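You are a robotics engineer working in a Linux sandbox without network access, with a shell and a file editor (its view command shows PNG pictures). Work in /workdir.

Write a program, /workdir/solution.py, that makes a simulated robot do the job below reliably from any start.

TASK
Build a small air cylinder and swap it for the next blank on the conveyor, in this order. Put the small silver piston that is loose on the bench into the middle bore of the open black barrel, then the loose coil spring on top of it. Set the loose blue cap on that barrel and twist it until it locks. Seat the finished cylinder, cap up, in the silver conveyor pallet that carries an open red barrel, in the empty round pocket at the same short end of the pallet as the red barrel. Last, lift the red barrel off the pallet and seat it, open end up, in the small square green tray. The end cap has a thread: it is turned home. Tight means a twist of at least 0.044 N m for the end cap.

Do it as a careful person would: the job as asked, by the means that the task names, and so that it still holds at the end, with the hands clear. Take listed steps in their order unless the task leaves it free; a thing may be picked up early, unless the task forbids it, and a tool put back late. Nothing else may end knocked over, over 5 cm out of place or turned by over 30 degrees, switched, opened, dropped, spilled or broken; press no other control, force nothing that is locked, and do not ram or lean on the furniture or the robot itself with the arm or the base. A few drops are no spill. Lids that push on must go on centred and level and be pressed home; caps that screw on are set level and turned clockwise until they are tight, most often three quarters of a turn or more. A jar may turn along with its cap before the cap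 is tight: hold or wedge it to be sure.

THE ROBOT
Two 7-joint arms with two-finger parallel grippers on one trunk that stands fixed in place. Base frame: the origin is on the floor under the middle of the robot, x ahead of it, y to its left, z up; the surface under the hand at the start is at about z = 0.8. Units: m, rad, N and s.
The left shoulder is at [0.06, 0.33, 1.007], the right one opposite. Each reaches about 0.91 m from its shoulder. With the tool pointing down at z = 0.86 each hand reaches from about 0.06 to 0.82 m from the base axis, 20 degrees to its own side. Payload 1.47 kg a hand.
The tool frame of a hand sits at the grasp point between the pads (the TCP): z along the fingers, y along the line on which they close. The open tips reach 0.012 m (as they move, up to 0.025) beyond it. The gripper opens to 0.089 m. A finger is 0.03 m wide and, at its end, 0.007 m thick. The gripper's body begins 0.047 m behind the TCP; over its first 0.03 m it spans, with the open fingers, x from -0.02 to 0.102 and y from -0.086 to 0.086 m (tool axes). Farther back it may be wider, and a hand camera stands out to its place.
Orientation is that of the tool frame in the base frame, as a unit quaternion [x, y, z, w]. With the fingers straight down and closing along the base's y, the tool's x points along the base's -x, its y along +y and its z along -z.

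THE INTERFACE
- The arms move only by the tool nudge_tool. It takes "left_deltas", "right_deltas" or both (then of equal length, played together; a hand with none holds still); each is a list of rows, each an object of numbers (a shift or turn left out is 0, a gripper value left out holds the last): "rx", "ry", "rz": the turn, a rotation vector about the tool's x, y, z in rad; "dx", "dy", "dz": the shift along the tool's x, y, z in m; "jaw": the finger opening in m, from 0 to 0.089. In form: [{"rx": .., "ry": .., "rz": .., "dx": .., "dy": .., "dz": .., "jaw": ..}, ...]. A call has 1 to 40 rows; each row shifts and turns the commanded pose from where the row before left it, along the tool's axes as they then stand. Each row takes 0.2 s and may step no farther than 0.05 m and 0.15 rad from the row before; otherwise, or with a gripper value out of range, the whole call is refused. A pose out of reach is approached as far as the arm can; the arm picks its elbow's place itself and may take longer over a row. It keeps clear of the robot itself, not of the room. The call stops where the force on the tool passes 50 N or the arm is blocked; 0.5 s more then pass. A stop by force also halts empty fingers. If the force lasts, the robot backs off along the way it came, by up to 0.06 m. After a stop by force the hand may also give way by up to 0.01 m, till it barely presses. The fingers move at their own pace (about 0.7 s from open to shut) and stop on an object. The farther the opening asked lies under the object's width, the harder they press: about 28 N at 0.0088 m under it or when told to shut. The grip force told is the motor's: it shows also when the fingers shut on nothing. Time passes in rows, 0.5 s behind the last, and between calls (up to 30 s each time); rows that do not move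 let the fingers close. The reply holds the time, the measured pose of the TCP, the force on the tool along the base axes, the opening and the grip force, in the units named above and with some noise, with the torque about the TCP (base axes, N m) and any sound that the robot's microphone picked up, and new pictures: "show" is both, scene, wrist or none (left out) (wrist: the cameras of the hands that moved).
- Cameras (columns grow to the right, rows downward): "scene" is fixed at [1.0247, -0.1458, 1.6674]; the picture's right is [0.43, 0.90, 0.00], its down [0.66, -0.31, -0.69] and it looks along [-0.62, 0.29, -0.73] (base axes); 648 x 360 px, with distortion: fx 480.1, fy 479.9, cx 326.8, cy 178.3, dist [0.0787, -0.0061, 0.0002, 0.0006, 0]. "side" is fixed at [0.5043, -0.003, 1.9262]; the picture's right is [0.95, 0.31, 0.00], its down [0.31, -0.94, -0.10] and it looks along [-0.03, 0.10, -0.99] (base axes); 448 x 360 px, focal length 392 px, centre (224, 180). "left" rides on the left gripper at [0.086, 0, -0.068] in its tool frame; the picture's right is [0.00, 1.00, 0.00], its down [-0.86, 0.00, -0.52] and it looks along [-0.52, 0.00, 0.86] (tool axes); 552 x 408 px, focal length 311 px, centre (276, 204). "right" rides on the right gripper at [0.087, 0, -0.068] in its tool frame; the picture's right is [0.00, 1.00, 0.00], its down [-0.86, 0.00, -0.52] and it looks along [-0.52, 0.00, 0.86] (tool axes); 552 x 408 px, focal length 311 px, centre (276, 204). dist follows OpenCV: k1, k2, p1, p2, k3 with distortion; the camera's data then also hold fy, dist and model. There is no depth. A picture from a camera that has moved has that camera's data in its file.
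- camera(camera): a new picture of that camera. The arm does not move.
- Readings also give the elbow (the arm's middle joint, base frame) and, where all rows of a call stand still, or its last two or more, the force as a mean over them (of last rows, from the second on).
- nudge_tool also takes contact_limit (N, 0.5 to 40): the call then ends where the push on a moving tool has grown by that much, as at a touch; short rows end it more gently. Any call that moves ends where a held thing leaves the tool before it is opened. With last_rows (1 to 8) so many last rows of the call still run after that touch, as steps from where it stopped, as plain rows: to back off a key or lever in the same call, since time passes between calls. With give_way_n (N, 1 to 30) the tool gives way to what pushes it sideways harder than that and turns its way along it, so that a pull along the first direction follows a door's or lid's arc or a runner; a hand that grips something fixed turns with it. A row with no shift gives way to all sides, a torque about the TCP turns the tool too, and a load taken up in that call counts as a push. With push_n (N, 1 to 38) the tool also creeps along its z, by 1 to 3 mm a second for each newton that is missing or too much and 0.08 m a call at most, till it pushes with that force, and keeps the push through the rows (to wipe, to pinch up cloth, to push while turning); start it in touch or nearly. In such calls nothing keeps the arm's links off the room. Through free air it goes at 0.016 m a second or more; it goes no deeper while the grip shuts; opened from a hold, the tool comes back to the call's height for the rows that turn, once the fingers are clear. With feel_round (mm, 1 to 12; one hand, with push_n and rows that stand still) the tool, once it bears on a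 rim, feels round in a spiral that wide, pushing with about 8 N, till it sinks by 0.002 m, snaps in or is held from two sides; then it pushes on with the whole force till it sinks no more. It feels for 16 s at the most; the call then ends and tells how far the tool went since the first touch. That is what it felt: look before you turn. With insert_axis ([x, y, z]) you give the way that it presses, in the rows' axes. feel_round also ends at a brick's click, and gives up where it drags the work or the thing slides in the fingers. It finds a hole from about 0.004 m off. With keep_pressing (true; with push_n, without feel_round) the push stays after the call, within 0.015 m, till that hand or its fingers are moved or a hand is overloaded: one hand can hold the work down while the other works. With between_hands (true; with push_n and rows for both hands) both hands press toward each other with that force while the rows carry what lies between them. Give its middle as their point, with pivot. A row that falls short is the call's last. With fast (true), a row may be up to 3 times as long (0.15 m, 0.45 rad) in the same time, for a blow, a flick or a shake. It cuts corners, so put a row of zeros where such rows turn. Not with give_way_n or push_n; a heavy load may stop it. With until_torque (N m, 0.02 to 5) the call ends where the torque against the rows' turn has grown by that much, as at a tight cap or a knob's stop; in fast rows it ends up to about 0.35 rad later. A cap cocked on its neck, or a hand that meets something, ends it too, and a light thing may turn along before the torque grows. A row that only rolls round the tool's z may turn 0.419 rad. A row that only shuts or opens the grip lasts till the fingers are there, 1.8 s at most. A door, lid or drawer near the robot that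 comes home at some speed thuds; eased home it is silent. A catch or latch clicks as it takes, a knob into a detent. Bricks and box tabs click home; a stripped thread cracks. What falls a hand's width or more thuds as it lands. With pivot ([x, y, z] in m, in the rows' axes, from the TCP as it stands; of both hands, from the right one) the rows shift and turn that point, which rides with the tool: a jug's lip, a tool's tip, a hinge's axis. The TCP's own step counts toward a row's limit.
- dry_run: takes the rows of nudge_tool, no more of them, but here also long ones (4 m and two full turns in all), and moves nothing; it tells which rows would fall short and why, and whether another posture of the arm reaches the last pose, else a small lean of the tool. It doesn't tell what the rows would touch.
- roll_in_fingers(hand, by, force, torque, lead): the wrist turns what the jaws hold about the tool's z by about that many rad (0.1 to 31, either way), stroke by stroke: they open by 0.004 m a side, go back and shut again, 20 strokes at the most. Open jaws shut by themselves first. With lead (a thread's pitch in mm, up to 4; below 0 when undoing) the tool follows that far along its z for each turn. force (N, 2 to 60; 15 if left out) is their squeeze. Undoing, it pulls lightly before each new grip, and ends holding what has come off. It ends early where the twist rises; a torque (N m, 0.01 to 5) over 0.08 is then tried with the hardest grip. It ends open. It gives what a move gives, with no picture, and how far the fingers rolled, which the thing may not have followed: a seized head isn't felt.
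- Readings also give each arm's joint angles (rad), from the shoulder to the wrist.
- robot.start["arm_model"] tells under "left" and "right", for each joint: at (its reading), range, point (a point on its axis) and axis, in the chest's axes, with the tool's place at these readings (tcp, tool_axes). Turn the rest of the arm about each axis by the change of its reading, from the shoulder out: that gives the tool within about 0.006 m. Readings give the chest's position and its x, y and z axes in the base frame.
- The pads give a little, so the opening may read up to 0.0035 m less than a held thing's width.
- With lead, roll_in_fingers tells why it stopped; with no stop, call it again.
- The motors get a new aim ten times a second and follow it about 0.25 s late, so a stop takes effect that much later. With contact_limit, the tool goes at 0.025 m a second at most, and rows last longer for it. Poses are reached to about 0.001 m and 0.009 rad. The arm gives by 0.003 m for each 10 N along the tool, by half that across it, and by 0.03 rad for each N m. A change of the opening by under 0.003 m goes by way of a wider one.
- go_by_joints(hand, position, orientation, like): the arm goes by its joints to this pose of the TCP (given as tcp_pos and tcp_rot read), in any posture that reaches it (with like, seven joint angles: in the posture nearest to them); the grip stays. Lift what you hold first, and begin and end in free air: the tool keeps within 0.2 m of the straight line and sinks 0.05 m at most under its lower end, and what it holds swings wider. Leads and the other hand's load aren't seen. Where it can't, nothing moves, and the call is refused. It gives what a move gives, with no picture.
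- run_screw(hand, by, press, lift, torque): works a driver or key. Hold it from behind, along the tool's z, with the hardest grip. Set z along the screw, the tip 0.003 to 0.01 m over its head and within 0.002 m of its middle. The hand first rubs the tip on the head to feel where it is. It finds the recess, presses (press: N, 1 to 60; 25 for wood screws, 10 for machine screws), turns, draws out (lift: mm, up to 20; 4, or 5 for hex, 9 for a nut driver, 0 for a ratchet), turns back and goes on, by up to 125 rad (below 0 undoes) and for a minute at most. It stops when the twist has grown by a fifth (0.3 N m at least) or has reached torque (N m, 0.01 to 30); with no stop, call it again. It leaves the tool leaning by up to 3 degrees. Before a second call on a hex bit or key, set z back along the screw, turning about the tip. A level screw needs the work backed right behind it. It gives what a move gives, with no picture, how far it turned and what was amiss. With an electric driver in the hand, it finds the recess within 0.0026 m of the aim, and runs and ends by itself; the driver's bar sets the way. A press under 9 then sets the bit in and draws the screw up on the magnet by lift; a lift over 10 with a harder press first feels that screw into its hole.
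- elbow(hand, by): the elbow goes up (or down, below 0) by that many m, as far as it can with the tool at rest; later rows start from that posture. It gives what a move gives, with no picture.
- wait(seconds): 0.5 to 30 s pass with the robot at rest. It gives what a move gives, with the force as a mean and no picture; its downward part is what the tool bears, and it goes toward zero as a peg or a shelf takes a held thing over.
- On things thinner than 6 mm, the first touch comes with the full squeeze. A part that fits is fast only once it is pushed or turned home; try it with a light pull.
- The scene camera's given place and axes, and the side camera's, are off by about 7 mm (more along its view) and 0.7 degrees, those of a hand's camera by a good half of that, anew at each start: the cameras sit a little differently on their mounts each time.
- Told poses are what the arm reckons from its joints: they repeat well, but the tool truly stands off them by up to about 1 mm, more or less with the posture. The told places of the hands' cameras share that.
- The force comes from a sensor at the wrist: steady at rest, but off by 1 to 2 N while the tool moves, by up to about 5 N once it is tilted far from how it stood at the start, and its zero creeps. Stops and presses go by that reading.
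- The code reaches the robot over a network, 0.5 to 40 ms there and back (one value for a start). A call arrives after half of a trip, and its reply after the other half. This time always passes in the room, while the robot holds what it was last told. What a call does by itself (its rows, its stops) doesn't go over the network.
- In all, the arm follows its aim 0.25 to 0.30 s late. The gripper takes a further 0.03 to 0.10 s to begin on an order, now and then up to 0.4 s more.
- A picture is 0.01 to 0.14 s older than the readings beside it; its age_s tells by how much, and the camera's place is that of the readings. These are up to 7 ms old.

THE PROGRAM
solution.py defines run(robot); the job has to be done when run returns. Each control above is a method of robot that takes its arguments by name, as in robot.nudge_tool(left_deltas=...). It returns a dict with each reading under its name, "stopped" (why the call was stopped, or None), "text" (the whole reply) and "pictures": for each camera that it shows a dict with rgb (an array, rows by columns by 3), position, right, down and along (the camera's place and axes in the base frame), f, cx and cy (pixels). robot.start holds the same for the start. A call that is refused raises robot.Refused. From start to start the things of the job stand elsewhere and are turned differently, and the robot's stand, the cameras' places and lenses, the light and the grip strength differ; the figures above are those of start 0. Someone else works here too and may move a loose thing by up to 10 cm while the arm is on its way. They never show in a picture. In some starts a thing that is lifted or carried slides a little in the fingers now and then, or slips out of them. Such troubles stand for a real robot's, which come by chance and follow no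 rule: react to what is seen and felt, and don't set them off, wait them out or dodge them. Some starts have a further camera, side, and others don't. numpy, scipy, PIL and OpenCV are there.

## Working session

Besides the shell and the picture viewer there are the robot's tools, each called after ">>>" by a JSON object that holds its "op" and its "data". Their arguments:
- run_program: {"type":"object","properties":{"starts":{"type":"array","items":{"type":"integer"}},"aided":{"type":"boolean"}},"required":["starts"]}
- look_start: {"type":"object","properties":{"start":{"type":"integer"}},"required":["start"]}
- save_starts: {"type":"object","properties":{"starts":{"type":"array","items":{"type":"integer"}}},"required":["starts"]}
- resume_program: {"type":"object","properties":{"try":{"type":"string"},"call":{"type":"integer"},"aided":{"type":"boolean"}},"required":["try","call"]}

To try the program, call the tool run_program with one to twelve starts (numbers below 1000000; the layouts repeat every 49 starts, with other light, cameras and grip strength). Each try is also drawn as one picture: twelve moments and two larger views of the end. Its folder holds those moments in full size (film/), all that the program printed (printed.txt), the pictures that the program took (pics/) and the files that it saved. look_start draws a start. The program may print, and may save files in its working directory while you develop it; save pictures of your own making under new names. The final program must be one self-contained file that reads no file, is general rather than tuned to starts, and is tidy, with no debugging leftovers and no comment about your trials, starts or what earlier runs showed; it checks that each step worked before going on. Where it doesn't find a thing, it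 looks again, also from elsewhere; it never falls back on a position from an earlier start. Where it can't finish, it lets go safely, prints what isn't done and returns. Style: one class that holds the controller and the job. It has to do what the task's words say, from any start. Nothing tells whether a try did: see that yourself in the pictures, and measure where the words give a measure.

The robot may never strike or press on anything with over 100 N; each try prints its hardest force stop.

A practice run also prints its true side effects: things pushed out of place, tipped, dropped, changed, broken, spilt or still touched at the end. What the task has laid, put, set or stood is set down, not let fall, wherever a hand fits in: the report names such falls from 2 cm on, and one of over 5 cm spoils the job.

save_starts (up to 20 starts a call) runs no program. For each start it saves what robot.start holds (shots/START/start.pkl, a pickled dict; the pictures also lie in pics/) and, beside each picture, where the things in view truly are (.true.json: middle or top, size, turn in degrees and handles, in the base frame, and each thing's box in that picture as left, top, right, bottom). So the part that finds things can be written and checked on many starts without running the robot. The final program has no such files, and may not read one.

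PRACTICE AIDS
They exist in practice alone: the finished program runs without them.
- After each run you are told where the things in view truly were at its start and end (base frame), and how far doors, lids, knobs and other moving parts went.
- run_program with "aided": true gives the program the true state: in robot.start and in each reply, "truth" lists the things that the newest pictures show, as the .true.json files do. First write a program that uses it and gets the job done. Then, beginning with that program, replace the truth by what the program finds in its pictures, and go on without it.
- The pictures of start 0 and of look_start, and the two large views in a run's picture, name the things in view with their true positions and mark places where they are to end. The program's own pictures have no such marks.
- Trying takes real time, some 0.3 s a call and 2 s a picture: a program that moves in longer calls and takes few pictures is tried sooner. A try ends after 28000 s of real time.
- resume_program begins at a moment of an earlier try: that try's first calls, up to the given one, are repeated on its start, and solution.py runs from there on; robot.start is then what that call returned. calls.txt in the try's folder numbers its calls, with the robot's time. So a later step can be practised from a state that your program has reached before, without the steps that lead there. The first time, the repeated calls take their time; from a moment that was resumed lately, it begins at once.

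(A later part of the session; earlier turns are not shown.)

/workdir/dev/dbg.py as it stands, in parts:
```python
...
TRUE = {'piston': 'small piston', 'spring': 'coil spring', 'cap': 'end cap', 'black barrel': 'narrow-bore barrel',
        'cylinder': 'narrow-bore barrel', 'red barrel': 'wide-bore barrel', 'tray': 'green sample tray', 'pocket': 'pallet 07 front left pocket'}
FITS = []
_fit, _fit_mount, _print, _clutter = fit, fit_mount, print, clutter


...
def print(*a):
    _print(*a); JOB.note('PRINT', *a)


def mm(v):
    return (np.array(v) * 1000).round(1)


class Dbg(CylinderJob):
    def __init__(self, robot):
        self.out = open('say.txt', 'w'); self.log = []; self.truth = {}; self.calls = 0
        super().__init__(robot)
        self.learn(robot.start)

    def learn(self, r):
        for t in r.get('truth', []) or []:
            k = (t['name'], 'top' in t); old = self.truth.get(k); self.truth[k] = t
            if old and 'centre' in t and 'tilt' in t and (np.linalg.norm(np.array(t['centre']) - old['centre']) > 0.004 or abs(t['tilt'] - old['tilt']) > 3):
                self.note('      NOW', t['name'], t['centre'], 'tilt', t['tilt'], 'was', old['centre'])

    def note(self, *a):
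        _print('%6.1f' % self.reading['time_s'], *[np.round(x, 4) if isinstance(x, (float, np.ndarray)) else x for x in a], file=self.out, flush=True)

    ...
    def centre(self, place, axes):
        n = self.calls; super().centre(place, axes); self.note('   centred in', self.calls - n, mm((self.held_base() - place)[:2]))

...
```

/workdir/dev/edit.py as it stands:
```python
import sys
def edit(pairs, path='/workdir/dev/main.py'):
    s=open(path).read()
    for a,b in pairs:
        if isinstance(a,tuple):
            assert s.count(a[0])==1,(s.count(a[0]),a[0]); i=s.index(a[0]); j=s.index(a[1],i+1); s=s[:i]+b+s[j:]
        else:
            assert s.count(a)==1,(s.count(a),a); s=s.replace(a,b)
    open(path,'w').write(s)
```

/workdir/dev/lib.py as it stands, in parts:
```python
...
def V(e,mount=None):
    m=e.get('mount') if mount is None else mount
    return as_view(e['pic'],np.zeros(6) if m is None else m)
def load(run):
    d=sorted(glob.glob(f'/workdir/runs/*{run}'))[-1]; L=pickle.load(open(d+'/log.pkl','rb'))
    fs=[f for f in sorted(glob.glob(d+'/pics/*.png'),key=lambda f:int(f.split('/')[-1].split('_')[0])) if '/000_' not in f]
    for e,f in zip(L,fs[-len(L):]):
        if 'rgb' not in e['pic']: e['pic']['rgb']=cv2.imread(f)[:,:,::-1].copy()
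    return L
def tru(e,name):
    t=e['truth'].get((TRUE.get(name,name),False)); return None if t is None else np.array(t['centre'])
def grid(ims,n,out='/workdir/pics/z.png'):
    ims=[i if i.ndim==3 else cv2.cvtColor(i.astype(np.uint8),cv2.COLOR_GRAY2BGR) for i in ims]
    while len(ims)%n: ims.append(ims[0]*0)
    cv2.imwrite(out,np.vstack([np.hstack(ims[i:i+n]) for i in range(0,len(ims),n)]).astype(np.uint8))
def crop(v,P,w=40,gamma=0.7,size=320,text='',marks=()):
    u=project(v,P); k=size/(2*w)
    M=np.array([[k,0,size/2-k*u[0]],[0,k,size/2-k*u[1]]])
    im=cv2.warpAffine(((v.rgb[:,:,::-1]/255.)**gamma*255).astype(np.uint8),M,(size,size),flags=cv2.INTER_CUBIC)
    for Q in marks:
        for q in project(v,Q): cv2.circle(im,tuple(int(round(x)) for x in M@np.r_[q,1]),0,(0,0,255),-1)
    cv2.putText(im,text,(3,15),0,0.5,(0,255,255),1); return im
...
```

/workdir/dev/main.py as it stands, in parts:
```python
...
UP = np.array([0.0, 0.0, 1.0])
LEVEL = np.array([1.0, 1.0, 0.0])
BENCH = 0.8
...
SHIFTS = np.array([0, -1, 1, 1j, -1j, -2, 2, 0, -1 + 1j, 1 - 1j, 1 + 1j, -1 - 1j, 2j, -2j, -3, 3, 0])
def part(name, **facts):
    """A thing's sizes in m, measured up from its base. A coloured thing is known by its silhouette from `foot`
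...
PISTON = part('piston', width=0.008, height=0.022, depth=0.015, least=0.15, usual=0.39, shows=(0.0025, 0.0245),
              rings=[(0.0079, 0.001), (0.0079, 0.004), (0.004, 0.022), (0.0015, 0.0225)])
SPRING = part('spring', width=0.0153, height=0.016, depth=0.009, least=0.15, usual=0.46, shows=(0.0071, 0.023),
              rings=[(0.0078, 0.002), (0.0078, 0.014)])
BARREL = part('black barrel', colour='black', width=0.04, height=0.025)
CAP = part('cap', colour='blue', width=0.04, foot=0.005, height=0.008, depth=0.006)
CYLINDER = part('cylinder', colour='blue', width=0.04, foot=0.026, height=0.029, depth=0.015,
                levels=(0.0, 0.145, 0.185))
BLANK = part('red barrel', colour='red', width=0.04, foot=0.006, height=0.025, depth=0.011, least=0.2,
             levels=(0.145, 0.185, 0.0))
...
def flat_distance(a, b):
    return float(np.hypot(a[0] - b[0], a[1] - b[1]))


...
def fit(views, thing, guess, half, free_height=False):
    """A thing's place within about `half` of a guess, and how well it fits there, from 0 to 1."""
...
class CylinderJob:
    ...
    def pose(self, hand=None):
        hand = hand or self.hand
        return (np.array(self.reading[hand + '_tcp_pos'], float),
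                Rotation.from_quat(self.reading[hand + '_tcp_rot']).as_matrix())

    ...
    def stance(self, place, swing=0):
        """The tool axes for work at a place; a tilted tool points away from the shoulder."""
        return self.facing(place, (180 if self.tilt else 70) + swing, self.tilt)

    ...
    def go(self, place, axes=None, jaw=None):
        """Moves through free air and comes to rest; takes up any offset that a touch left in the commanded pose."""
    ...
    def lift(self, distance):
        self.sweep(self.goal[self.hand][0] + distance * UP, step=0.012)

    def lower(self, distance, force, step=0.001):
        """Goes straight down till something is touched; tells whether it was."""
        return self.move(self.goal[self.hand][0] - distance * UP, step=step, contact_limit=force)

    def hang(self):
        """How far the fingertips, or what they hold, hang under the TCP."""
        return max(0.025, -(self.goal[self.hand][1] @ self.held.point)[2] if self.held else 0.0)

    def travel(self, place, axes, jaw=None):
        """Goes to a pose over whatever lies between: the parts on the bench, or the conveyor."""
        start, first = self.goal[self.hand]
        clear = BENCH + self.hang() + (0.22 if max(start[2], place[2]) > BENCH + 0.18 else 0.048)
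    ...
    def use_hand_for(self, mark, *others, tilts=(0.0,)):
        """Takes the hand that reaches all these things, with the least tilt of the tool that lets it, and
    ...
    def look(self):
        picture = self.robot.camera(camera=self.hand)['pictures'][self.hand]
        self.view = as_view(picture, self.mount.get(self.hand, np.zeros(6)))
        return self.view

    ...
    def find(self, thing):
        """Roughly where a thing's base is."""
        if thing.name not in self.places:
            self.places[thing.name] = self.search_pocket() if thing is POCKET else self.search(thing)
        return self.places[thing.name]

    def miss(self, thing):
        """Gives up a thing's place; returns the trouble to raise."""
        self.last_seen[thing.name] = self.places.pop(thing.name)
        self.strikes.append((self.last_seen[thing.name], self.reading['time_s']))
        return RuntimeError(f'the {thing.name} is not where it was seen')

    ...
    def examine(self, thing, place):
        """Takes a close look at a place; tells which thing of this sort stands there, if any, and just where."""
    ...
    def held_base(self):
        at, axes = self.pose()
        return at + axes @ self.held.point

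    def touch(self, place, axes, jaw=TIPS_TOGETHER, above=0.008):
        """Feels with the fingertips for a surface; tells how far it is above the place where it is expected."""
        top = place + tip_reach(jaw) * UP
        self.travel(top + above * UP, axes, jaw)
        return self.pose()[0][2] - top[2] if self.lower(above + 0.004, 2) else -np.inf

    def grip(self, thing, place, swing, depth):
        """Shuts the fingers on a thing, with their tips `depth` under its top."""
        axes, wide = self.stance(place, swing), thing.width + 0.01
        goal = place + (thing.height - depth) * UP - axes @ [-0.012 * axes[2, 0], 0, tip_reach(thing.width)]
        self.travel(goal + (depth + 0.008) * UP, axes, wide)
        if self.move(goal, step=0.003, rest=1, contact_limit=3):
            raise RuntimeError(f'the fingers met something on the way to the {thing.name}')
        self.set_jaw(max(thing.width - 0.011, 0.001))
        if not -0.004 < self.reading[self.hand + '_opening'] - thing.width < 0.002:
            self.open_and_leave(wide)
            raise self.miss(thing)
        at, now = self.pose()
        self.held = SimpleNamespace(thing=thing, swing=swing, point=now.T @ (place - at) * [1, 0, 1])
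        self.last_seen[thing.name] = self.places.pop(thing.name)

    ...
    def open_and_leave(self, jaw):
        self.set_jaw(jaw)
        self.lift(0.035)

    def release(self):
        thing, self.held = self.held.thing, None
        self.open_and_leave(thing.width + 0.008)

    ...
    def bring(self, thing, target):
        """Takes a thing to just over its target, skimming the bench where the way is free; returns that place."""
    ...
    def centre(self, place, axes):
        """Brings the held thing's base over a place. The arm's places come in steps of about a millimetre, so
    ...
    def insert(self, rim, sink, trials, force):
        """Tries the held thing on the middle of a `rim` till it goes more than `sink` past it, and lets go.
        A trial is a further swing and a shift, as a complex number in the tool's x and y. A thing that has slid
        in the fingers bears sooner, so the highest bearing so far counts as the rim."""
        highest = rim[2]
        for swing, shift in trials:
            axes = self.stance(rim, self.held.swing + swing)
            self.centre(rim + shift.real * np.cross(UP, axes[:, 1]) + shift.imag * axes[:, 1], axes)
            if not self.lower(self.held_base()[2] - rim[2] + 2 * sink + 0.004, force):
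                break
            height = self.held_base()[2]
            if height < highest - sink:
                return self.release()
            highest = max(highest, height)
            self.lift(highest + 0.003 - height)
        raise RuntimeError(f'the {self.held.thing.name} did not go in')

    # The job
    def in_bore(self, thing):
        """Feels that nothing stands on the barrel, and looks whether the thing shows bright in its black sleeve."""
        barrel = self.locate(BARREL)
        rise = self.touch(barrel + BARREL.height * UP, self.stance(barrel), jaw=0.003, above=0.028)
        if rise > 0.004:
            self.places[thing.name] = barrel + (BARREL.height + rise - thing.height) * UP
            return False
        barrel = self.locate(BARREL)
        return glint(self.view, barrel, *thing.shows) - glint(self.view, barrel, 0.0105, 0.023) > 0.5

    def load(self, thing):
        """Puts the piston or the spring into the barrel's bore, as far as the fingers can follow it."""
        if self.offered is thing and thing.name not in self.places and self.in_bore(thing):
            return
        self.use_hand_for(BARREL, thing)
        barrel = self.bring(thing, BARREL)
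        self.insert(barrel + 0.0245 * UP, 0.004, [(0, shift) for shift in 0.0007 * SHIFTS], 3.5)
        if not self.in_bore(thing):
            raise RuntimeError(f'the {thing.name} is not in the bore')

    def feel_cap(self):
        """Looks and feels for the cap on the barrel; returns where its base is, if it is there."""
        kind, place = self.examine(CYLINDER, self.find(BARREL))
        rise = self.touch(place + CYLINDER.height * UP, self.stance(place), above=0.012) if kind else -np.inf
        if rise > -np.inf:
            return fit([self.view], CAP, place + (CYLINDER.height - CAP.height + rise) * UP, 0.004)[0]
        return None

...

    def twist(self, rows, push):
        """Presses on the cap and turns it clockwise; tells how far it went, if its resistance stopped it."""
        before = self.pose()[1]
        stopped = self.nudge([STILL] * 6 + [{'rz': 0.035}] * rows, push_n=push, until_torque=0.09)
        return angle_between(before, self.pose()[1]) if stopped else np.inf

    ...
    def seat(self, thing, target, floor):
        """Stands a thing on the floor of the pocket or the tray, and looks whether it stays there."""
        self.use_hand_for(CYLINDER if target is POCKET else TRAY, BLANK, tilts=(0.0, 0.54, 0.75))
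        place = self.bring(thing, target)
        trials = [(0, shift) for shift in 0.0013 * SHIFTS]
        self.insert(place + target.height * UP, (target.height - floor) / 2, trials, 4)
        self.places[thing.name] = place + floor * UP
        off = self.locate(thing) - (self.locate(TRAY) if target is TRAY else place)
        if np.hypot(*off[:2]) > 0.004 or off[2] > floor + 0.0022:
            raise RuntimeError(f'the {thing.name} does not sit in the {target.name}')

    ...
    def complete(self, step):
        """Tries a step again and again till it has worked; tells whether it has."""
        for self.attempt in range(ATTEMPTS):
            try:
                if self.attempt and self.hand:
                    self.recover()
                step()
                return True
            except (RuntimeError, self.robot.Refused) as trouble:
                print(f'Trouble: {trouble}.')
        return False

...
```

```bash
cd /workdir; python dev/brief.py 025 10; grep -E "PECK cyl|PICKED cyl|pocket|centred" runs/025_start8/say.txt | tail -50 | cut -c1-150
```

```text
025_start4 62 pics mount:0.84,0.96 way:0.42,0.45,0.41,0.09 top:1.11,0.91,0.91,5.13,1.73,1.63 bore:-0.4,1.27,0.83 piston:19.8 spring:23.4,23.4,23.4,23.6,19.0 cap:25.0,26.1,26.1,26.1,26.1,26.0,25.8,25.9,26.0,26.1,26.1,26.1,23.0 twist:47.0,1.40 cylinder:165.6 red:4.2 LOW ['piston 0.3']
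      43.8 PRINT Trouble: that is the spring, not the piston.
      80.8 PRINT Trouble: the piston slipped out of the fingers.
      81.9 STOP call 56 right [0.435, -0.1864, 0.8599] F [0.2, -0.7, 0.4] jaw 0.0 22.7 stopped in row 1 (right hand): the held thing left the tool; the commanded pose is now the measured one
      260.3       NOW end cap [0.5, -0.182, 0.828] tilt 6 was [0.347, -0.2, 0.804]
025_start8 55 pics mount:0.92,0.97 way:0.05,0.83,0.06 piston:22.9,18.5 top:0.01,0.21,4.03,0.83,0.63 bore:1.25,0.88 spring:18.2 cap:24.7,25.2,25.2,25.3,24.7,24.9,24.9,24.5,24.6,25.0,24.8,24.9,24.6,21.4 twist:46.6,1.96 cylinder:169.5,174.8,176.1,175.5,176.6,177.2,175.7,175.7,173.9,175.9,175.6,177.2,176.6,176.6,176.8,176.1,175.2,4.7,167.8,167.3,172.1,174.3,173.4,174.0,174.8,167.8 red:4.5 LOW ['piston 0.3']
      41.9 PRINT Trouble: that is the spring, not the piston.
      468.8 PRINT Trouble: the cylinder did not go in.
025_start10 58 pics mount:0.93,0.99 way:0.55,0.41,0.64,0.08 piston:23.0,19.3 top:0.51,0.61,4.43,1.23,1.23 bore:1.26,0.86 spring:17.8 cap:25.1,25.6,25.5,22.5 twist:47.6,1.35 cylinder:165.0 red:4.0 LOW []
      68.2 PRINT Trouble: that is the spring, not the piston.
025_start14 53 pics mount:0.92,0.95 way:0.59,0.53,0.60,0.08 piston:23.0,18.0 top:0.21,0.61,1.23,1.03 bore:1.30,0.85 spring:17.9 cap:24.1 twist:47.7,0.98 cylinder:165.6 red:5.3 LOW []
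      43.8 PRINT Trouble: that is the spring, not the piston.
 384.2    centred in 4 [ 0.  -0.1]
 386.2    PECK cylinder True z 176.1 F [0.4, -0.3, 1.3] call 278
 393.8    centred in 6 [ 0.1 -0.1]
 395.9    PECK cylinder True z 175.5 F [0.8, -0.1, 1.7] call 286
 400.1    centred in 3 [0.1 0.1]
 402.1    PECK cylinder True z 176.6 F [0.6, -0.7, 1.2] call 291
 405.1    centred in 2 [-0.1 -0. ]
 406.9    PECK cylinder True z 177.2 F [0.3, -0.5, 0.8] call 295
 410.0    centred in 2 [0.1 0.2]
 412.2    PECK cylinder True z 175.7 F [0.6, -0.2, 1.3] call 299
 414.1    centred in 1 [-0.   0.1]
 416.4    PECK cylinder True z 175.7 F [0.9, -0.3, 1.2] call 302
 419.4    centred in 2 [0.  0.2]
 422.1    PECK cylinder True z 173.9 F [1.0, 0.5, 1.4] call 306
 425.3    centred in 2 [-0.1 -0.1]
 427.6    PECK cylinder True z 175.9 F [0.8, -0.4, 1.3] call 310
 433.0    centred in 4 [-0.  0.]
 435.2    PECK cylinder True z 175.6 F [0.9, -0.4, 1.3] call 316
 439.4    centred in 3 [-0.1  0. ]
 441.6    PECK cylinder True z 177.2 F [0.8, -0.4, 0.9] call 321
 443.5    centred in 1 [0.  0.1]
 445.7    PECK cylinder True z 176.6 F [0.3, -0.2, 1.3] call 324
 449.9    centred in 3 [0.1 0. ]
 452.0    PECK cylinder True z 176.6 F [0.4, -0.2, 1.4] call 329
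 455.0    centred in 2 [-0.2  0. ]
 457.2    PECK cylinder True z 176.8 F [0.3, -0.3, 1.0] call 333
 460.2    centred in 2 [ 0.  -0.2]
 462.5    PECK cylinder True z 176.1 F [0.9, -0.1, 1.2] call 337
 465.5    centred in 2 [0.2 0.1]
 468.0    PECK cylinder True z 175.2 F [0.5, -0.2, 1.2] call 341
 479.5    PECK cylinder True z 4.7 F [0.8, -0.1, 0.9] call 348
 487.2    located pocket [0.7102 0.2748 0.963 ] [('pocket', 0.87)] off [-0.8  0.8] tilt None
 501.4 PICKED cylinder call 363 left [0.4621, -0.1246, 0.856] F [0.3, -0.4, 0.7] jaw 0.0396 27.2 
 512.7    centred in 3 [0.1 0.2]
 515.3    PECK cylinder True z 167.8 F [1.3, -0.1, 1.8] call 372
 524.1    centred in 7 [-0.   0.4]
 527.0    PECK cylinder True z 167.3 F [3.5, -2.4, 1.9] call 381
 534.6    centred in 6 [ 0.1 -0.1]
 536.5    PECK cylinder True z 172.1 F [1.0, 0.0, 0.3] call 389
 545.2    centred in 7 [ 1.1 -0.1]
 546.9    PECK cylinder True z 174.3 F [1.2, -0.3, 1.6] call 398
 552.3    centred in 4 [-0. -0.]
 554.5    PECK cylinder True z 173.4 F [0.8, -0.4, 1.5] call 404
 557.6    centred in 2 [-0.   0.2]
 559.8    PECK cylinder True z 174.0 F [0.8, -0.5, 1.6] call 408
 562.8    centred in 2 [0.  0.1]
 564.7    PECK cylinder True z 174.8 F [0.8, -0.4, 1.5] call 412
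 568.9    centred in 3 [-0.1 -0.1]
 572.5    PECK cylinder True z 167.8 F [0.8, -0.4, 1.8] call 417
 624.3    centred in 2 [ 0.  -0.1]
```

```bash
cd /workdir; for s in 4 8; do awk '/PICKED cap/{p=1} /twist/{p=0} p' runs/025_start$s/say.txt | grep -v " look " | cut -c1-150 | head -42; grep -B12 "PICKED cap" runs/025_start$s/say.txt | grep located | cut -c1-150; done; grep -B8 -A6 "PICKED cyl" runs/025_start8/say.txt | grep -v " look " | cut -c1-150
```

```text
 246.3 PICKED cap call 170 right [0.3475, -0.1992, 0.8354] F [0.0, -0.5, 0.1] jaw 0.04 28.0 
 253.2    centred in 2 [-0.1  0.2]
 255.0    PECK cap True z 25.0 F [-0.1, -0.4, 0.7] call 177
 260.3       NOW end cap [0.5, -0.182, 0.828] tilt 6 was [0.347, -0.2, 0.804]
 260.3    located cylinder [ 0.5015 -0.1815  0.8   ] [('cylinder', 0.88)] off [2.5 1.5] tilt 0
 265.9    top 5.1364
 275.4    centred in 1 [ 0.1 -0.1]
 277.3    PECK cap True z 26.1 F [0.4, -0.6, 0.8] call 193
 281.0    centred in 2 [0.1 0.1]
 282.8    PECK cap True z 26.1 F [0.0, -0.9, 0.7] call 197
 288.9    centred in 4 [-0.2  0.1]
 290.7    PECK cap True z 26.1 F [0.2, -0.5, 0.6] call 203
 293.2    centred in 1 [-0.1 -0.1]
 295.0    PECK cap True z 26.1 F [-0.4, -0.2, 0.6] call 206
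 300.6    centred in 2 [-0.1 -0.1]
 302.4    PECK cap True z 26.0 F [0.0, -0.4, 0.6] call 210
 306.4    centred in 2 [-0.2  0.1]
 307.9    PECK cap True z 25.8 F [0.3, 0.0, -0.1] call 214
 312.9    centred in 3 [-0.2  0.2]
 314.4    PECK cap True z 25.9 F [0.3, -0.2, -0.2] call 219
 318.2    centred in 2 [ 0.2 -0.1]
 320.1    PECK cap True z 26.0 F [0.4, -0.5, 0.7] call 223
 329.7    centred in 7 [-0.   0.1]
 331.7    PECK cap True z 26.1 F [0.0, 0.1, 0.3] call 232
 336.0    centred in 1 [-0.1  0.2]
 337.8    PECK cap True z 26.1 F [0.6, -0.1, 0.5] call 235
 341.4    centred in 2 [0.  0.2]
 343.1    PECK cap True z 26.1 F [0.3, -0.4, 0.5] call 239
 350.4    centred in 5 [-0.1  0. ]
 352.6    PECK cap True z 23.0 F [0.9, -0.2, 0.5] call 246
 357.7       NOW end cap [0.499, -0.183, 0.825] tilt 0 was [0.5, -0.182, 0.828]
 357.7    located cylinder [ 0.5004 -0.1819  0.8   ] [('cylinder', 1.0)] off [1.4 1.1] tilt 0
 364.5    top 1.7364
 364.5 STEP call 254 right
 366.7    located cylinder [ 0.5005 -0.1819  0.8   ] [('cylinder', 1.0)] off [1.5 1.1] tilt 0
 371.9    top 1.6364
 221.5    located black barrel [ 0.4997 -0.1816  0.8   ] [('black barrel', 0.8)] off [0.7 0.4] tilt 0
 231.0    located black barrel [ 0.4996 -0.1814  0.8   ] [('black barrel', 0.82)] off [0.6 0.6] tilt 0
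 239.8    located cap [ 0.3484 -0.1988  0.8   ] [('cap', 1.0)] off [1.4 1.2] tilt 0
 165.1 PICKED cap call 118 right [0.4755, -0.2005, 0.8358] F [-0.1, -0.2, 0.2] jaw 0.0396 26.6 
 174.8    centred in 5 [0.  0.2]
 176.6    PECK cap True z 24.7 F [-0.1, 0.2, 0.8] call 128
 180.8       NOW end cap [0.455, -0.137, 0.829] tilt 0 was [0.475, -0.2, 0.804]
 180.8    located cylinder [ 0.457  -0.1374  0.8   ] [('cylinder', 0.99)] off [ 1.  -1.4] tilt 0
 185.9    top 4.0364
 197.4    centred in 4 [-0.1 -0. ]
 199.2    PECK cap True z 25.2 F [-0.3, -0.2, 0.6] call 146
 202.9    centred in 2 [-0.1  0.2]
 204.6    PECK cap True z 25.2 F [-0.2, -0.1, 0.4] call 150
 210.5    centred in 4 [ 0.2 -0.1]
 212.1    PECK cap True z 25.3 F [0.0, -0.1, 0.7] call 156
 216.9    centred in 3 [-0.1  0. ]
 218.7    PECK cap True z 24.7 F [-0.4, -0.3, 0.6] call 161
 223.0    centred in 1 [ 0.  -0.1]
 224.7    PECK cap True z 24.9 F [0.3, -0.1, 1.4] call 164
 227.3    centred in 1 [-0.  -0.1]
 229.0    PECK cap True z 24.9 F [0.2, -0.2, 0.1] call 167
 238.3    centred in 7 [-0.2  0.4]
 240.1    PECK cap True z 24.5 F [0.1, -0.4, 0.6] call 176
 243.8    centred in 2 [-0.1  0. ]
 245.5    PECK cap True z 24.6 F [-0.2, -0.1, 0.8] call 180
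 248.0    centred in 1 [-0.1  0.1]
 250.1    PECK cap True z 25.0 F [-0.3, -0.2, 1.3] call 183
 256.5    centred in 3 [-0.1 -0.1]
 258.2    PECK cap True z 24.8 F [0.1, -0.1, 0.7] call 188
 260.5    centred in 1 [-0.   0.1]
 262.2    PECK cap True z 24.9 F [0.0, -0.3, 0.5] call 191
 266.8    centred in 3 [-0.1  0. ]
 268.7    PECK cap True z 24.6 F [-0.1, -0.2, 1.0] call 196
 271.2    centred in 1 [0.1 0.1]
 273.5    PECK cap True z 21.4 F [0.3, -0.3, 0.3] call 199
 279.1       NOW end cap [0.456, -0.136, 0.825] tilt 0 was [0.455, -0.137, 0.829]
 279.1    located cylinder [ 0.4572 -0.1359  0.8   ] [('cylinder', 1.0)] off [1.2 0.1] tilt 0
 285.4    top 0.8364
 285.4 STEP call 206 right
 287.5    located cylinder [ 0.4571 -0.1363  0.8   ] [('cylinder', 1.0)] off [ 1.1 -0.3] tilt 0
 292.8    top 0.6364
 147.3    located black barrel [ 0.4562 -0.1364  0.8   ] [('black barrel', 0.96)] off [ 0.2 -0.4] tilt 0
 157.4    located black barrel [ 0.4561 -0.1363  0.8   ] [('black barrel', 0.94)] off [ 0.1 -0.3] tilt 0
 158.8    located cap [ 0.4756 -0.2002  0.8   ] [('cap', 1.0)] off [ 0.6 -0.2] tilt 0
 340.4       NOW workpiece pallet [0.946, 0.242, 0.951] tilt 0 was [0.767, 0.241, 0.951]
 342.8       NOW workpiece pallet [0.767, 0.241, 0.951] tilt 0 was [0.946, 0.242, 0.951]
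 342.8       NOW workpiece pallet [0.946, 0.242, 0.951] tilt 0 was [0.767, 0.241, 0.951]
 342.8    located pocket [0.7103 0.2748 0.963 ] [('pocket', 0.87)] off [-0.7  0.8] tilt None
 349.6    located cylinder [ 0.4649 -0.1314  0.8   ] [('cylinder', 1.0)] off [-1.1  1.6] tilt 0
 356.9 PICKED cylinder call 256 left [0.4606, -0.1257, 0.8554] F [0.6, 0.1, 0.4] jaw 0.0396 27.9 
 367.1    centred in 2 [ 0.1 -0.1]
 369.4    PECK cylinder True z 169.5 F [0.7, -0.3, 1.3] call 264
 377.1    centred in 6 [-0.4 -0.3]
 378.9    PECK cylinder True z 174.8 F [2.9, -2.1, 0.8] call 272
 384.2    centred in 4 [ 0.  -0.1]
 386.2    PECK cylinder True z 176.1 F [0.4, -0.3, 1.3] call 278
--
 468.8 PRINT Trouble: the cylinder did not go in.
 479.5    PECK cylinder True z 4.7 F [0.8, -0.1, 0.9] call 348
 487.2       NOW workpiece pallet [0.766, 0.241, 0.951] tilt 0 was [0.946, 0.242, 0.951]
 487.2       NOW workpiece pallet [0.946, 0.242, 0.951] tilt 0 was [0.766, 0.241, 0.951]
 487.2    located pocket [0.7102 0.2748 0.963 ] [('pocket', 0.87)] off [-0.8  0.8] tilt None
 494.0    located cylinder [ 0.4647 -0.1314  0.8   ] [('cylinder', 1.0)] off [-0.3  0.6] tilt 0
 501.4 PICKED cylinder call 363 left [0.4621, -0.1246, 0.856] F [0.3, -0.4, 0.7] jaw 0.0396 27.2 
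 512.7    centred in 3 [0.1 0.2]
 515.3    PECK cylinder True z 167.8 F [1.3, -0.1, 1.8] call 372
 524.1    centred in 7 [-0.   0.4]
 527.0    PECK cylinder True z 167.3 F [3.5, -2.4, 1.9] call 381
 534.6    centred in 6 [ 0.1 -0.1]
 536.5    PECK cylinder True z 172.1 F [1.0, 0.0, 0.3] call 389
```

```bash
cd /workdir; cat > dev/t.py <<'E'
exec(open('/workdir/dev/lib.py').read())
ims=[]
for s in (4,8,10):
    L=load(f'025_start{s}')
    k=[i for i,e in enumerate(L) if 'feel_cap' in e['tag']]
    j=max(i for i,e in enumerate(L[:k[0]]) if e['tag'].startswith('examine<locate<bring'))
    for i in [j]+k:
        e=L[i]; v=V(e); b=tru(e,'black barrel')*LEVEL+BENCH*UP
        ims.append(crop(v,b+0.025*UP,70,size=330,gamma=0.5,text=f'{s} {i}'))
        t=e['truth'].get(('end cap',False)); print(s,i,t and (t['centre'],t['yaw'],t['tilt']),e['truth'][('narrow-bore barrel',False)]['yaw'],b)
grid(ims,3)
E
python dev/t.py
```

```text
4 36 ([0.347, -0.2, 0.804], -90.0, 0) -78.0 [ 0.5  -0.18  0.8 ]
4 39 ([0.5, -0.182, 0.828], -96.0, 6) -78.0 [ 0.5  -0.18  0.8 ]
4 40 ([0.499, -0.183, 0.825], -150.0, 0) -78.0 [ 0.5  -0.18  0.8 ]
8 28 ([0.475, -0.2, 0.804], -90.0, 0) 147.0 [ 0.46 -0.14  0.8 ]
8 30 ([0.455, -0.137, 0.829], -81.0, 0) 147.0 [ 0.46 -0.14  0.8 ]
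8 31 ([0.456, -0.136, 0.825], -155.0, 0) 147.0 [ 0.46 -0.14  0.8 ]
10 32 ([0.43, -0.075, 0.804], -90.0, 0) 150.0 [0.44 0.06 0.8 ]
10 35 ([0.442, 0.062, 0.829], -81.0, 0) 150.0 [0.44 0.06 0.8 ]
10 36 ([0.442, 0.062, 0.825], -153.0, 0) 150.0 [0.44 0.06 0.8 ]
```

View /workdir/pics/z.png

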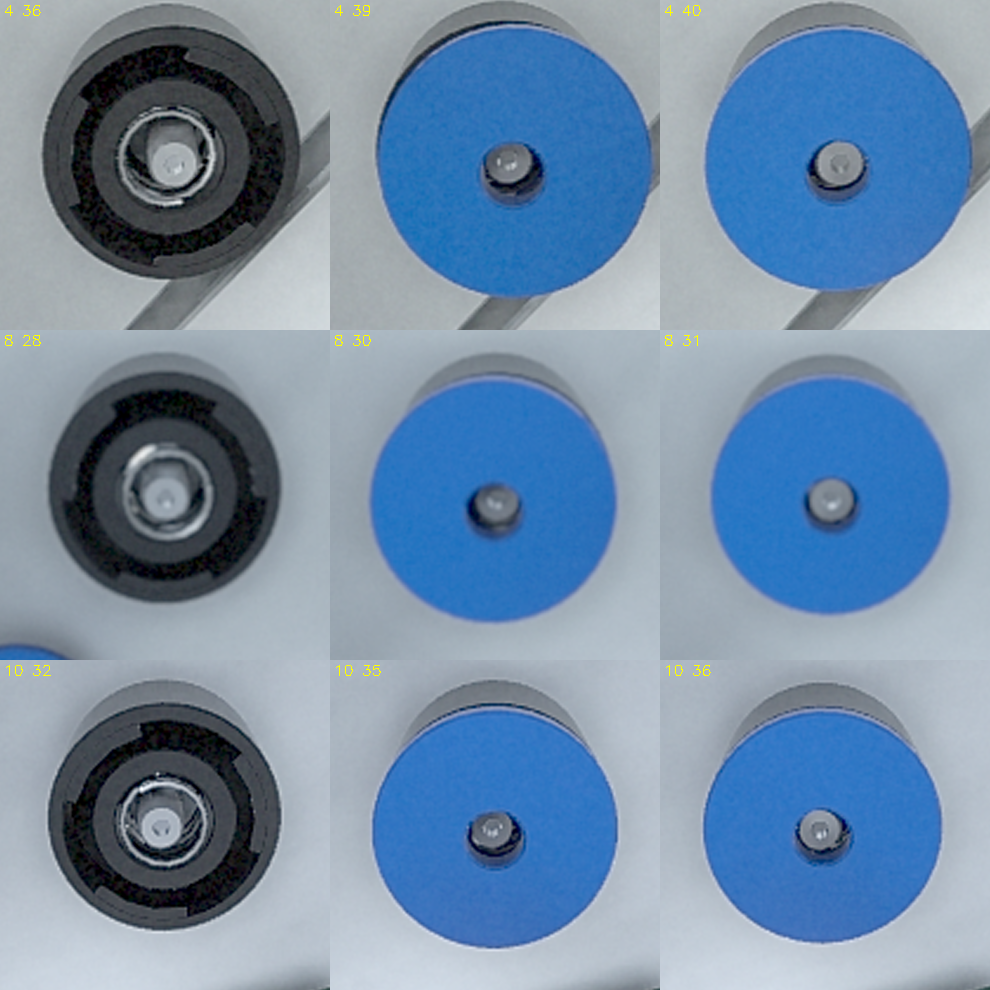

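```bash
cd /workdir; cat > dev/t.py <<'E'
exec(open('/workdir/dev/lib.py').read())
import os,collections
TOP=part('top',colour='black',width=0.04,foot=0.025,height=0.025)
R=collections.defaultdict(lambda:collections.defaultdict(list))
for d in sorted(glob.glob('/workdir/runs/019*')+glob.glob('/workdir/runs/021*')+glob.glob('/workdir/runs/025*')):
    name=d.split('/')[-1]; L=load(name); say=open(d+'/say.txt').read().split('\n')
    for n,l in enumerate(say):
        if 'located' not in l or 'None' in l.split('[(')[0]: continue
        k=l.split('located ')[1].split(' [')[0]
        i=int([m for m in say[:n] if ' look ' in m][-1].split()[2]); e=L[i]
        if e['hand']!='right' or e['held'] or k not in('black barrel','cap','cylinder','piston','spring'): continue
        t=tru(e,k)
        if t is None or t[2]>0.82: continue
        t=t*LEVEL+BENCH*UP; v=V(e); ax=e['pose'][1]
        f=lambda p:(ax.T@(p-t))[:2]*1000
        if k=='black barrel':
            p,s=fit([v],BARREL,t,0.012); q,s2=fit([v],TOP,t,0.012)
            if s>0.5: R[name]['barrel'].append(np.r_[f(p),s]); R[name]['top'].append(np.r_[f(q),s2])
        elif k in('cap','cylinder'):
            p,s=fit([v],CAP if k=='cap' else CYLINDER,t,0.012)
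            if s>0.9: R[name][k].append(np.r_[f(p),s])
        else:
            vs=[V(x) for x in L[i-2:i+1]]; p,s=fit(vs,PISTON if k=='piston' else SPRING,t,0.012)
            if s>0.25: R[name][k].append(np.r_[f(p),s])
K=['barrel','top','cap','cylinder','piston','spring']
print(K)
for name,r in R.items(): print(name,*[np.mean(r[k],0) if r[k] else '-' for k in K])
for k in K:
    A=np.array([np.mean(r[k],0) for r in R.values() if r[k]]); print(k,len(A),A.mean(0),A.std(0))
A=np.array([np.mean(r['barrel'],0)-np.mean(r['top'],0) for r in R.values() if r['top']]); print(A.mean(0),A.std(0))
E
python dev/t.py
```

```text
['barrel', 'top', 'cap', 'cylinder', 'piston', 'spring']
019_start0 [0.78 0.07 0.95] [0.84 0.08 1.  ] [0.26 0.19 1.  ] [ 0.09 -0.14  1.  ] [-0.48 -0.16  0.39] [0.04 0.13 0.45]
019_start1 [0.01 0.77 0.95] [0.08 0.75 1.  ] [0.31 0.53 1.  ] [-0.32  0.89  1.  ] [-0.09  0.79  0.42] [-0.3   0.9   0.46]
019_start3 [0.2  0.31 0.97] [0.3  0.31 1.  ] [0.   0.01 1.  ] [ 0.2  -0.41  1.  ] [-0.12 -0.29  0.48] [ 0.26 -0.1   0.49]
019_start4 [0.52 1.2  0.77] [0.62 1.15 0.79] - - [1.11 0.64 0.33] [1.17 0.25 0.46]
019_start5 [ 2.03 -0.08  0.96] [ 2.03 -0.08  1.  ] [ 1.23 -0.4   1.  ] [ 1.19 -0.28  1.  ] [ 0.74 -0.26  0.37] [ 1.55 -0.2   0.53]
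019_start7 [-0.53 -0.59  0.95] [-0.52 -0.6   1.  ] [-0.73 -0.01  1.  ] [-0.91 -0.43  1.  ] [-0.65 -0.37  0.3 ] [ 0.   -0.49  0.39]
019_start8 - - [-0.51  0.11  1.  ] [-0.12  0.1   1.  ] - -
021_start11 [-0.72 -0.42  0.98] [-0.7  -0.43  0.99] [ 0.66 -0.42  1.  ] - [-0.69 -0.51  0.34] [-1.18 -0.37  0.4 ]
021_start12 [ 0.54 -0.17  0.96] [ 0.61 -0.17  1.  ] [-0.12  0.06  1.  ] [-0.09 -0.23  1.  ] [0.17 0.2  0.39] [-0.75  0.17  0.47]
021_start13 [ 0.05 -0.14  0.94] [ 0.09 -0.15  1.  ] [ 0.17 -0.44  1.  ] [-0.55 -0.12  1.  ] [ 0.15 -0.26  0.37] [-0.13 -0.39  0.47]
021_start14 [-0.06  0.49  0.97] [0.01 0.49 1.  ] - - [-0.43  0.55  0.36] -
021_start15 [0.25 0.39 0.98] [0.29 0.38 1.  ] [-0.   -0.35  1.  ] [ 1.   -0.26  1.  ] [-0.09 -0.56  0.39] [ 0.09 -0.36  0.46]
021_start17 [-0.15 -0.3   0.96] [-0.08 -0.3   1.  ] [-0.58 -0.26  1.  ] - [-0.67 -0.14  0.31] [-0.3   0.17  0.38]
021_start4 [0.68 1.12 0.87] [0.72 1.11 0.86] - - [1.41 1.04 0.32] -
021_start8 [-0.55  0.2   0.96] [-0.52  0.2   1.  ] - - [-0.86  0.35  0.3 ] -
021_start9 [ 0.07 -0.47  0.98] [ 0.08 -0.47  1.  ] [ 0.17 -0.76  1.  ] [-0.   -0.76  1.  ] [ 0.35 -0.56  0.32] [ 0.41 -0.68  0.42]
025_start10 [-0.28 -0.31  0.93] [-0.2  -0.32  1.  ] [-0.73 -0.59  1.  ] [-1.07 -0.36  1.  ] [-0.9  -0.31  0.44] [-0.37 -0.43  0.48]
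025_start14 [-0.    0.67  0.96] [0.05 0.67 1.  ] [-0.96  0.73  1.  ] [-0.39  1.05  1.  ] [-1.12  0.73  0.38] [-0.7   0.7   0.47]
025_start4 [-0.22  1.28  0.85] [-0.12  1.25  0.86] [-0.1   1.79  1.  ] [-0.03  1.82  1.  ] [0.58 1.33 0.36] [0.57 1.53 0.44]
025_start8 [-0.34  0.31  0.95] [-0.33  0.3   1.  ] [-0.54  0.33  1.  ] [-1.15  0.35  0.99] [-0.62  0.36  0.33] [-0.05  0.19  0.37]
barrel 19 [0.12 0.23 0.94] [0.6  0.56 0.05]
top 19 [0.17 0.22 0.97] [0.6  0.56 0.06]
cap 16 [-0.09  0.03  1.  ] [0.56 0.6  0.  ]
cylinder 14 [-0.15  0.09  1.  ] [0.65 0.68 0.  ]
piston 19 [-0.12  0.14  0.36] [0.69 0.56 0.05]
spring 16 [0.02 0.06 0.45] [0.67 0.57 0.04]
[-0.05  0.01 -0.04] [0.03 0.01 0.02]
```

```bash
cd /workdir/dev; cat > /tmp/e.py <<'EOF'
from edit import edit
edit([
('''        """Tries the held thing on the middle of a `rim` till it goes more than `sink` past it, and lets go.
        A trial is a further swing and a shift, as a complex number in the tool's x and y. A thing that has slid
        in the fingers bears sooner, so the highest bearing so far counts as the rim."""''',
'''        """Tries the held thing on the middle of a `rim` till it goes more than `sink` past it; tells whether it did.
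        A trial is a further swing and a shift, as a complex number in the tool's x and y. A thing that has slid
        in the fingers bears sooner, so the highest bearing so far counts as the rim."""'''),
('''                return self.release()
''','''                return True
'''),
('''        raise RuntimeError(f'the {self.held.thing.name} did not go in')
''','''        return False
'''),
('''        self.insert(barrel + 0.0245 * UP, 0.004, [(0, shift) for shift in 0.0007 * SHIFTS], 3.5)
''','''        if not self.insert(barrel + 0.0245 * UP, 0.004, [(0, shift) for shift in 0.0007 * SHIFTS], 3.5):
            raise RuntimeError(f'the {thing.name} did not go into the bore')
        self.release()
'''),
('''        self.insert(place + target.height * UP, (target.height - floor) / 2, trials, 4)
''','''        if not self.insert(place + target.height * UP, (target.height - floor) / 2, trials, 4):
            raise RuntimeError(f'the {thing.name} did not go into the {target.name}')
        self.release()
'''),
(('    def feel_cap','    def twist'),'''    def cap_is_on(self):
        """Looks whether the cap lies on the barrel; one that is far off its middle is noted to be picked anew."""
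        barrel = self.find(BARREL)
        kind, place = self.examine(CYLINDER, barrel)
        if kind and flat_distance(place, barrel) > 0.0045:
            self.places[CAP.name] = place + BARREL.height * UP
        return bool(kind) and CAP.name not in self.places

    def lay_cap(self, barrel):
        self.centre(barrel, self.stance(barrel, self.held.swing))
        if not self.lower(0.012, 2.5):
            raise self.miss(BARREL)
        self.release()

    def square_cap(self):
        """Squeezes cap and barrel from two sides: being equally wide, both move to the fingers' middle."""
        for swing in (90, 0):
            self.grip(CYLINDER, self.find(BARREL), swing, 0.009)
            at, axes = self.pose()
            self.places[BARREL.name] += axes[:, 1] * LEVEL * ((at + 0.018 * axes[:, 2] - self.find(BARREL)) @ axes[:, 1])
            self.release()

    def cap_rise(self):
        """Feels how far the cap stands above where it is when tight."""
        barrel = self.find(BARREL)
        return self.touch(barrel + CYLINDER.height * UP, self.stance(barrel))

    def set_cap(self):
        """Lays the cap on the barrel and tries one heading after another, till its three lugs drop into the
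        notches. For that it is held by its very rim, so that the fingers stay above the barrel."""
        if self.offered is not CAP or not self.cap_is_on():
            self.use_hand_for(BARREL, CAP)
            self.lay_cap(self.bring(CAP, BARREL))
            if not self.cap_is_on():
                raise RuntimeError('the cap does not lie on the barrel')
        self.square_cap()
        rise = self.cap_rise()
        if rise > 0.0024:
            base = self.find(BARREL) + (CYLINDER.height - CAP.height + rise) * UP
            self.grip(CAP, base, 0, 0.0035)
            self.lift(0.003)
            if not self.insert(base, 0.0017, [(swing, 0) for swing in (24, 48, 72, 96, 108, 84, 60, 36, 12, 0)], 2.5):
                self.lay_cap(base)
                raise RuntimeError('the cap did not find the notches')
            self.release()
            rise = self.cap_rise()
        if abs(rise) > 0.0024:
            raise RuntimeError('the cap does not sit in the barrel')
        self.places[CYLINDER.name] = self.places.pop(BARREL.name)

'''),
('''        self.last_seen[thing.name] = self.places.pop(thing.name)

    def pick''','''        self.places.pop(thing.name, None)

    def pick'''),
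('''            self.open_and_leave(wide)
            raise self.miss(thing)
''','''            self.open_and_leave(wide)
            raise RuntimeError(f'the fingers missed the {thing.name}')
'''),
('''        self.held = SimpleNamespace(thing=thing, swing=swing,''','''        self.last_seen[thing.name] = place
        self.held = SimpleNamespace(thing=thing, swing=swing,'''),
])
edit([
(("    def lower(self","    def touch"),'''    def lower(self, distance, force, step=0.001):
        r = super().lower(distance, force, step)
        if self.held and (r or step == 0.001):
            extra = ()
            if 'truth' in self.robot.start and self.held.thing in TRACE:
                self.look(); t = self.truth.get((TRUE[self.held.thing.name], False))
                extra = ('true-believed', mm(np.array(t['centre']) - self.held_base() - (0.025 if self.held.thing is CYLINDER else self.held.thing.height) / 2 * UP), 'tilt', t['tilt'])
            self.note('   PECK', self.held.thing.name, r, 'z', mm(self.held_base()[2] - BENCH), 'drift', mm((self.held_base() - self.aim)[:2]), 'F', self.reading[self.hand + '_ft_force'], 'call', self.calls, *extra)
        return r

'''),
("        n = self.calls; super().centre","        self.aim = place; n = self.calls; super().centre"),
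("self.truth = {}; self.calls = 0","self.truth = {}; self.calls = 0; self.aim = np.zeros(3)"),
("FITS = []\n","FITS = []\nTRACE = (CYLINDER, BLANK)\n"),
("if old and 'centre' in t","if old and 'pallet' not in t['name'] and 'centre' in t"),
],'/workdir/dev/dbg.py')
EOF
PYTHONPATH=. python /tmp/e.py; cd ..; cat dev/main.py dev/dbg.py > solution.py; awk 'length>120' dev/main.py
```

```text
            self.places[BARREL.name] += axes[:, 1] * LEVEL * ((at + 0.018 * axes[:, 2] - self.find(BARREL)) @ axes[:, 1])
```

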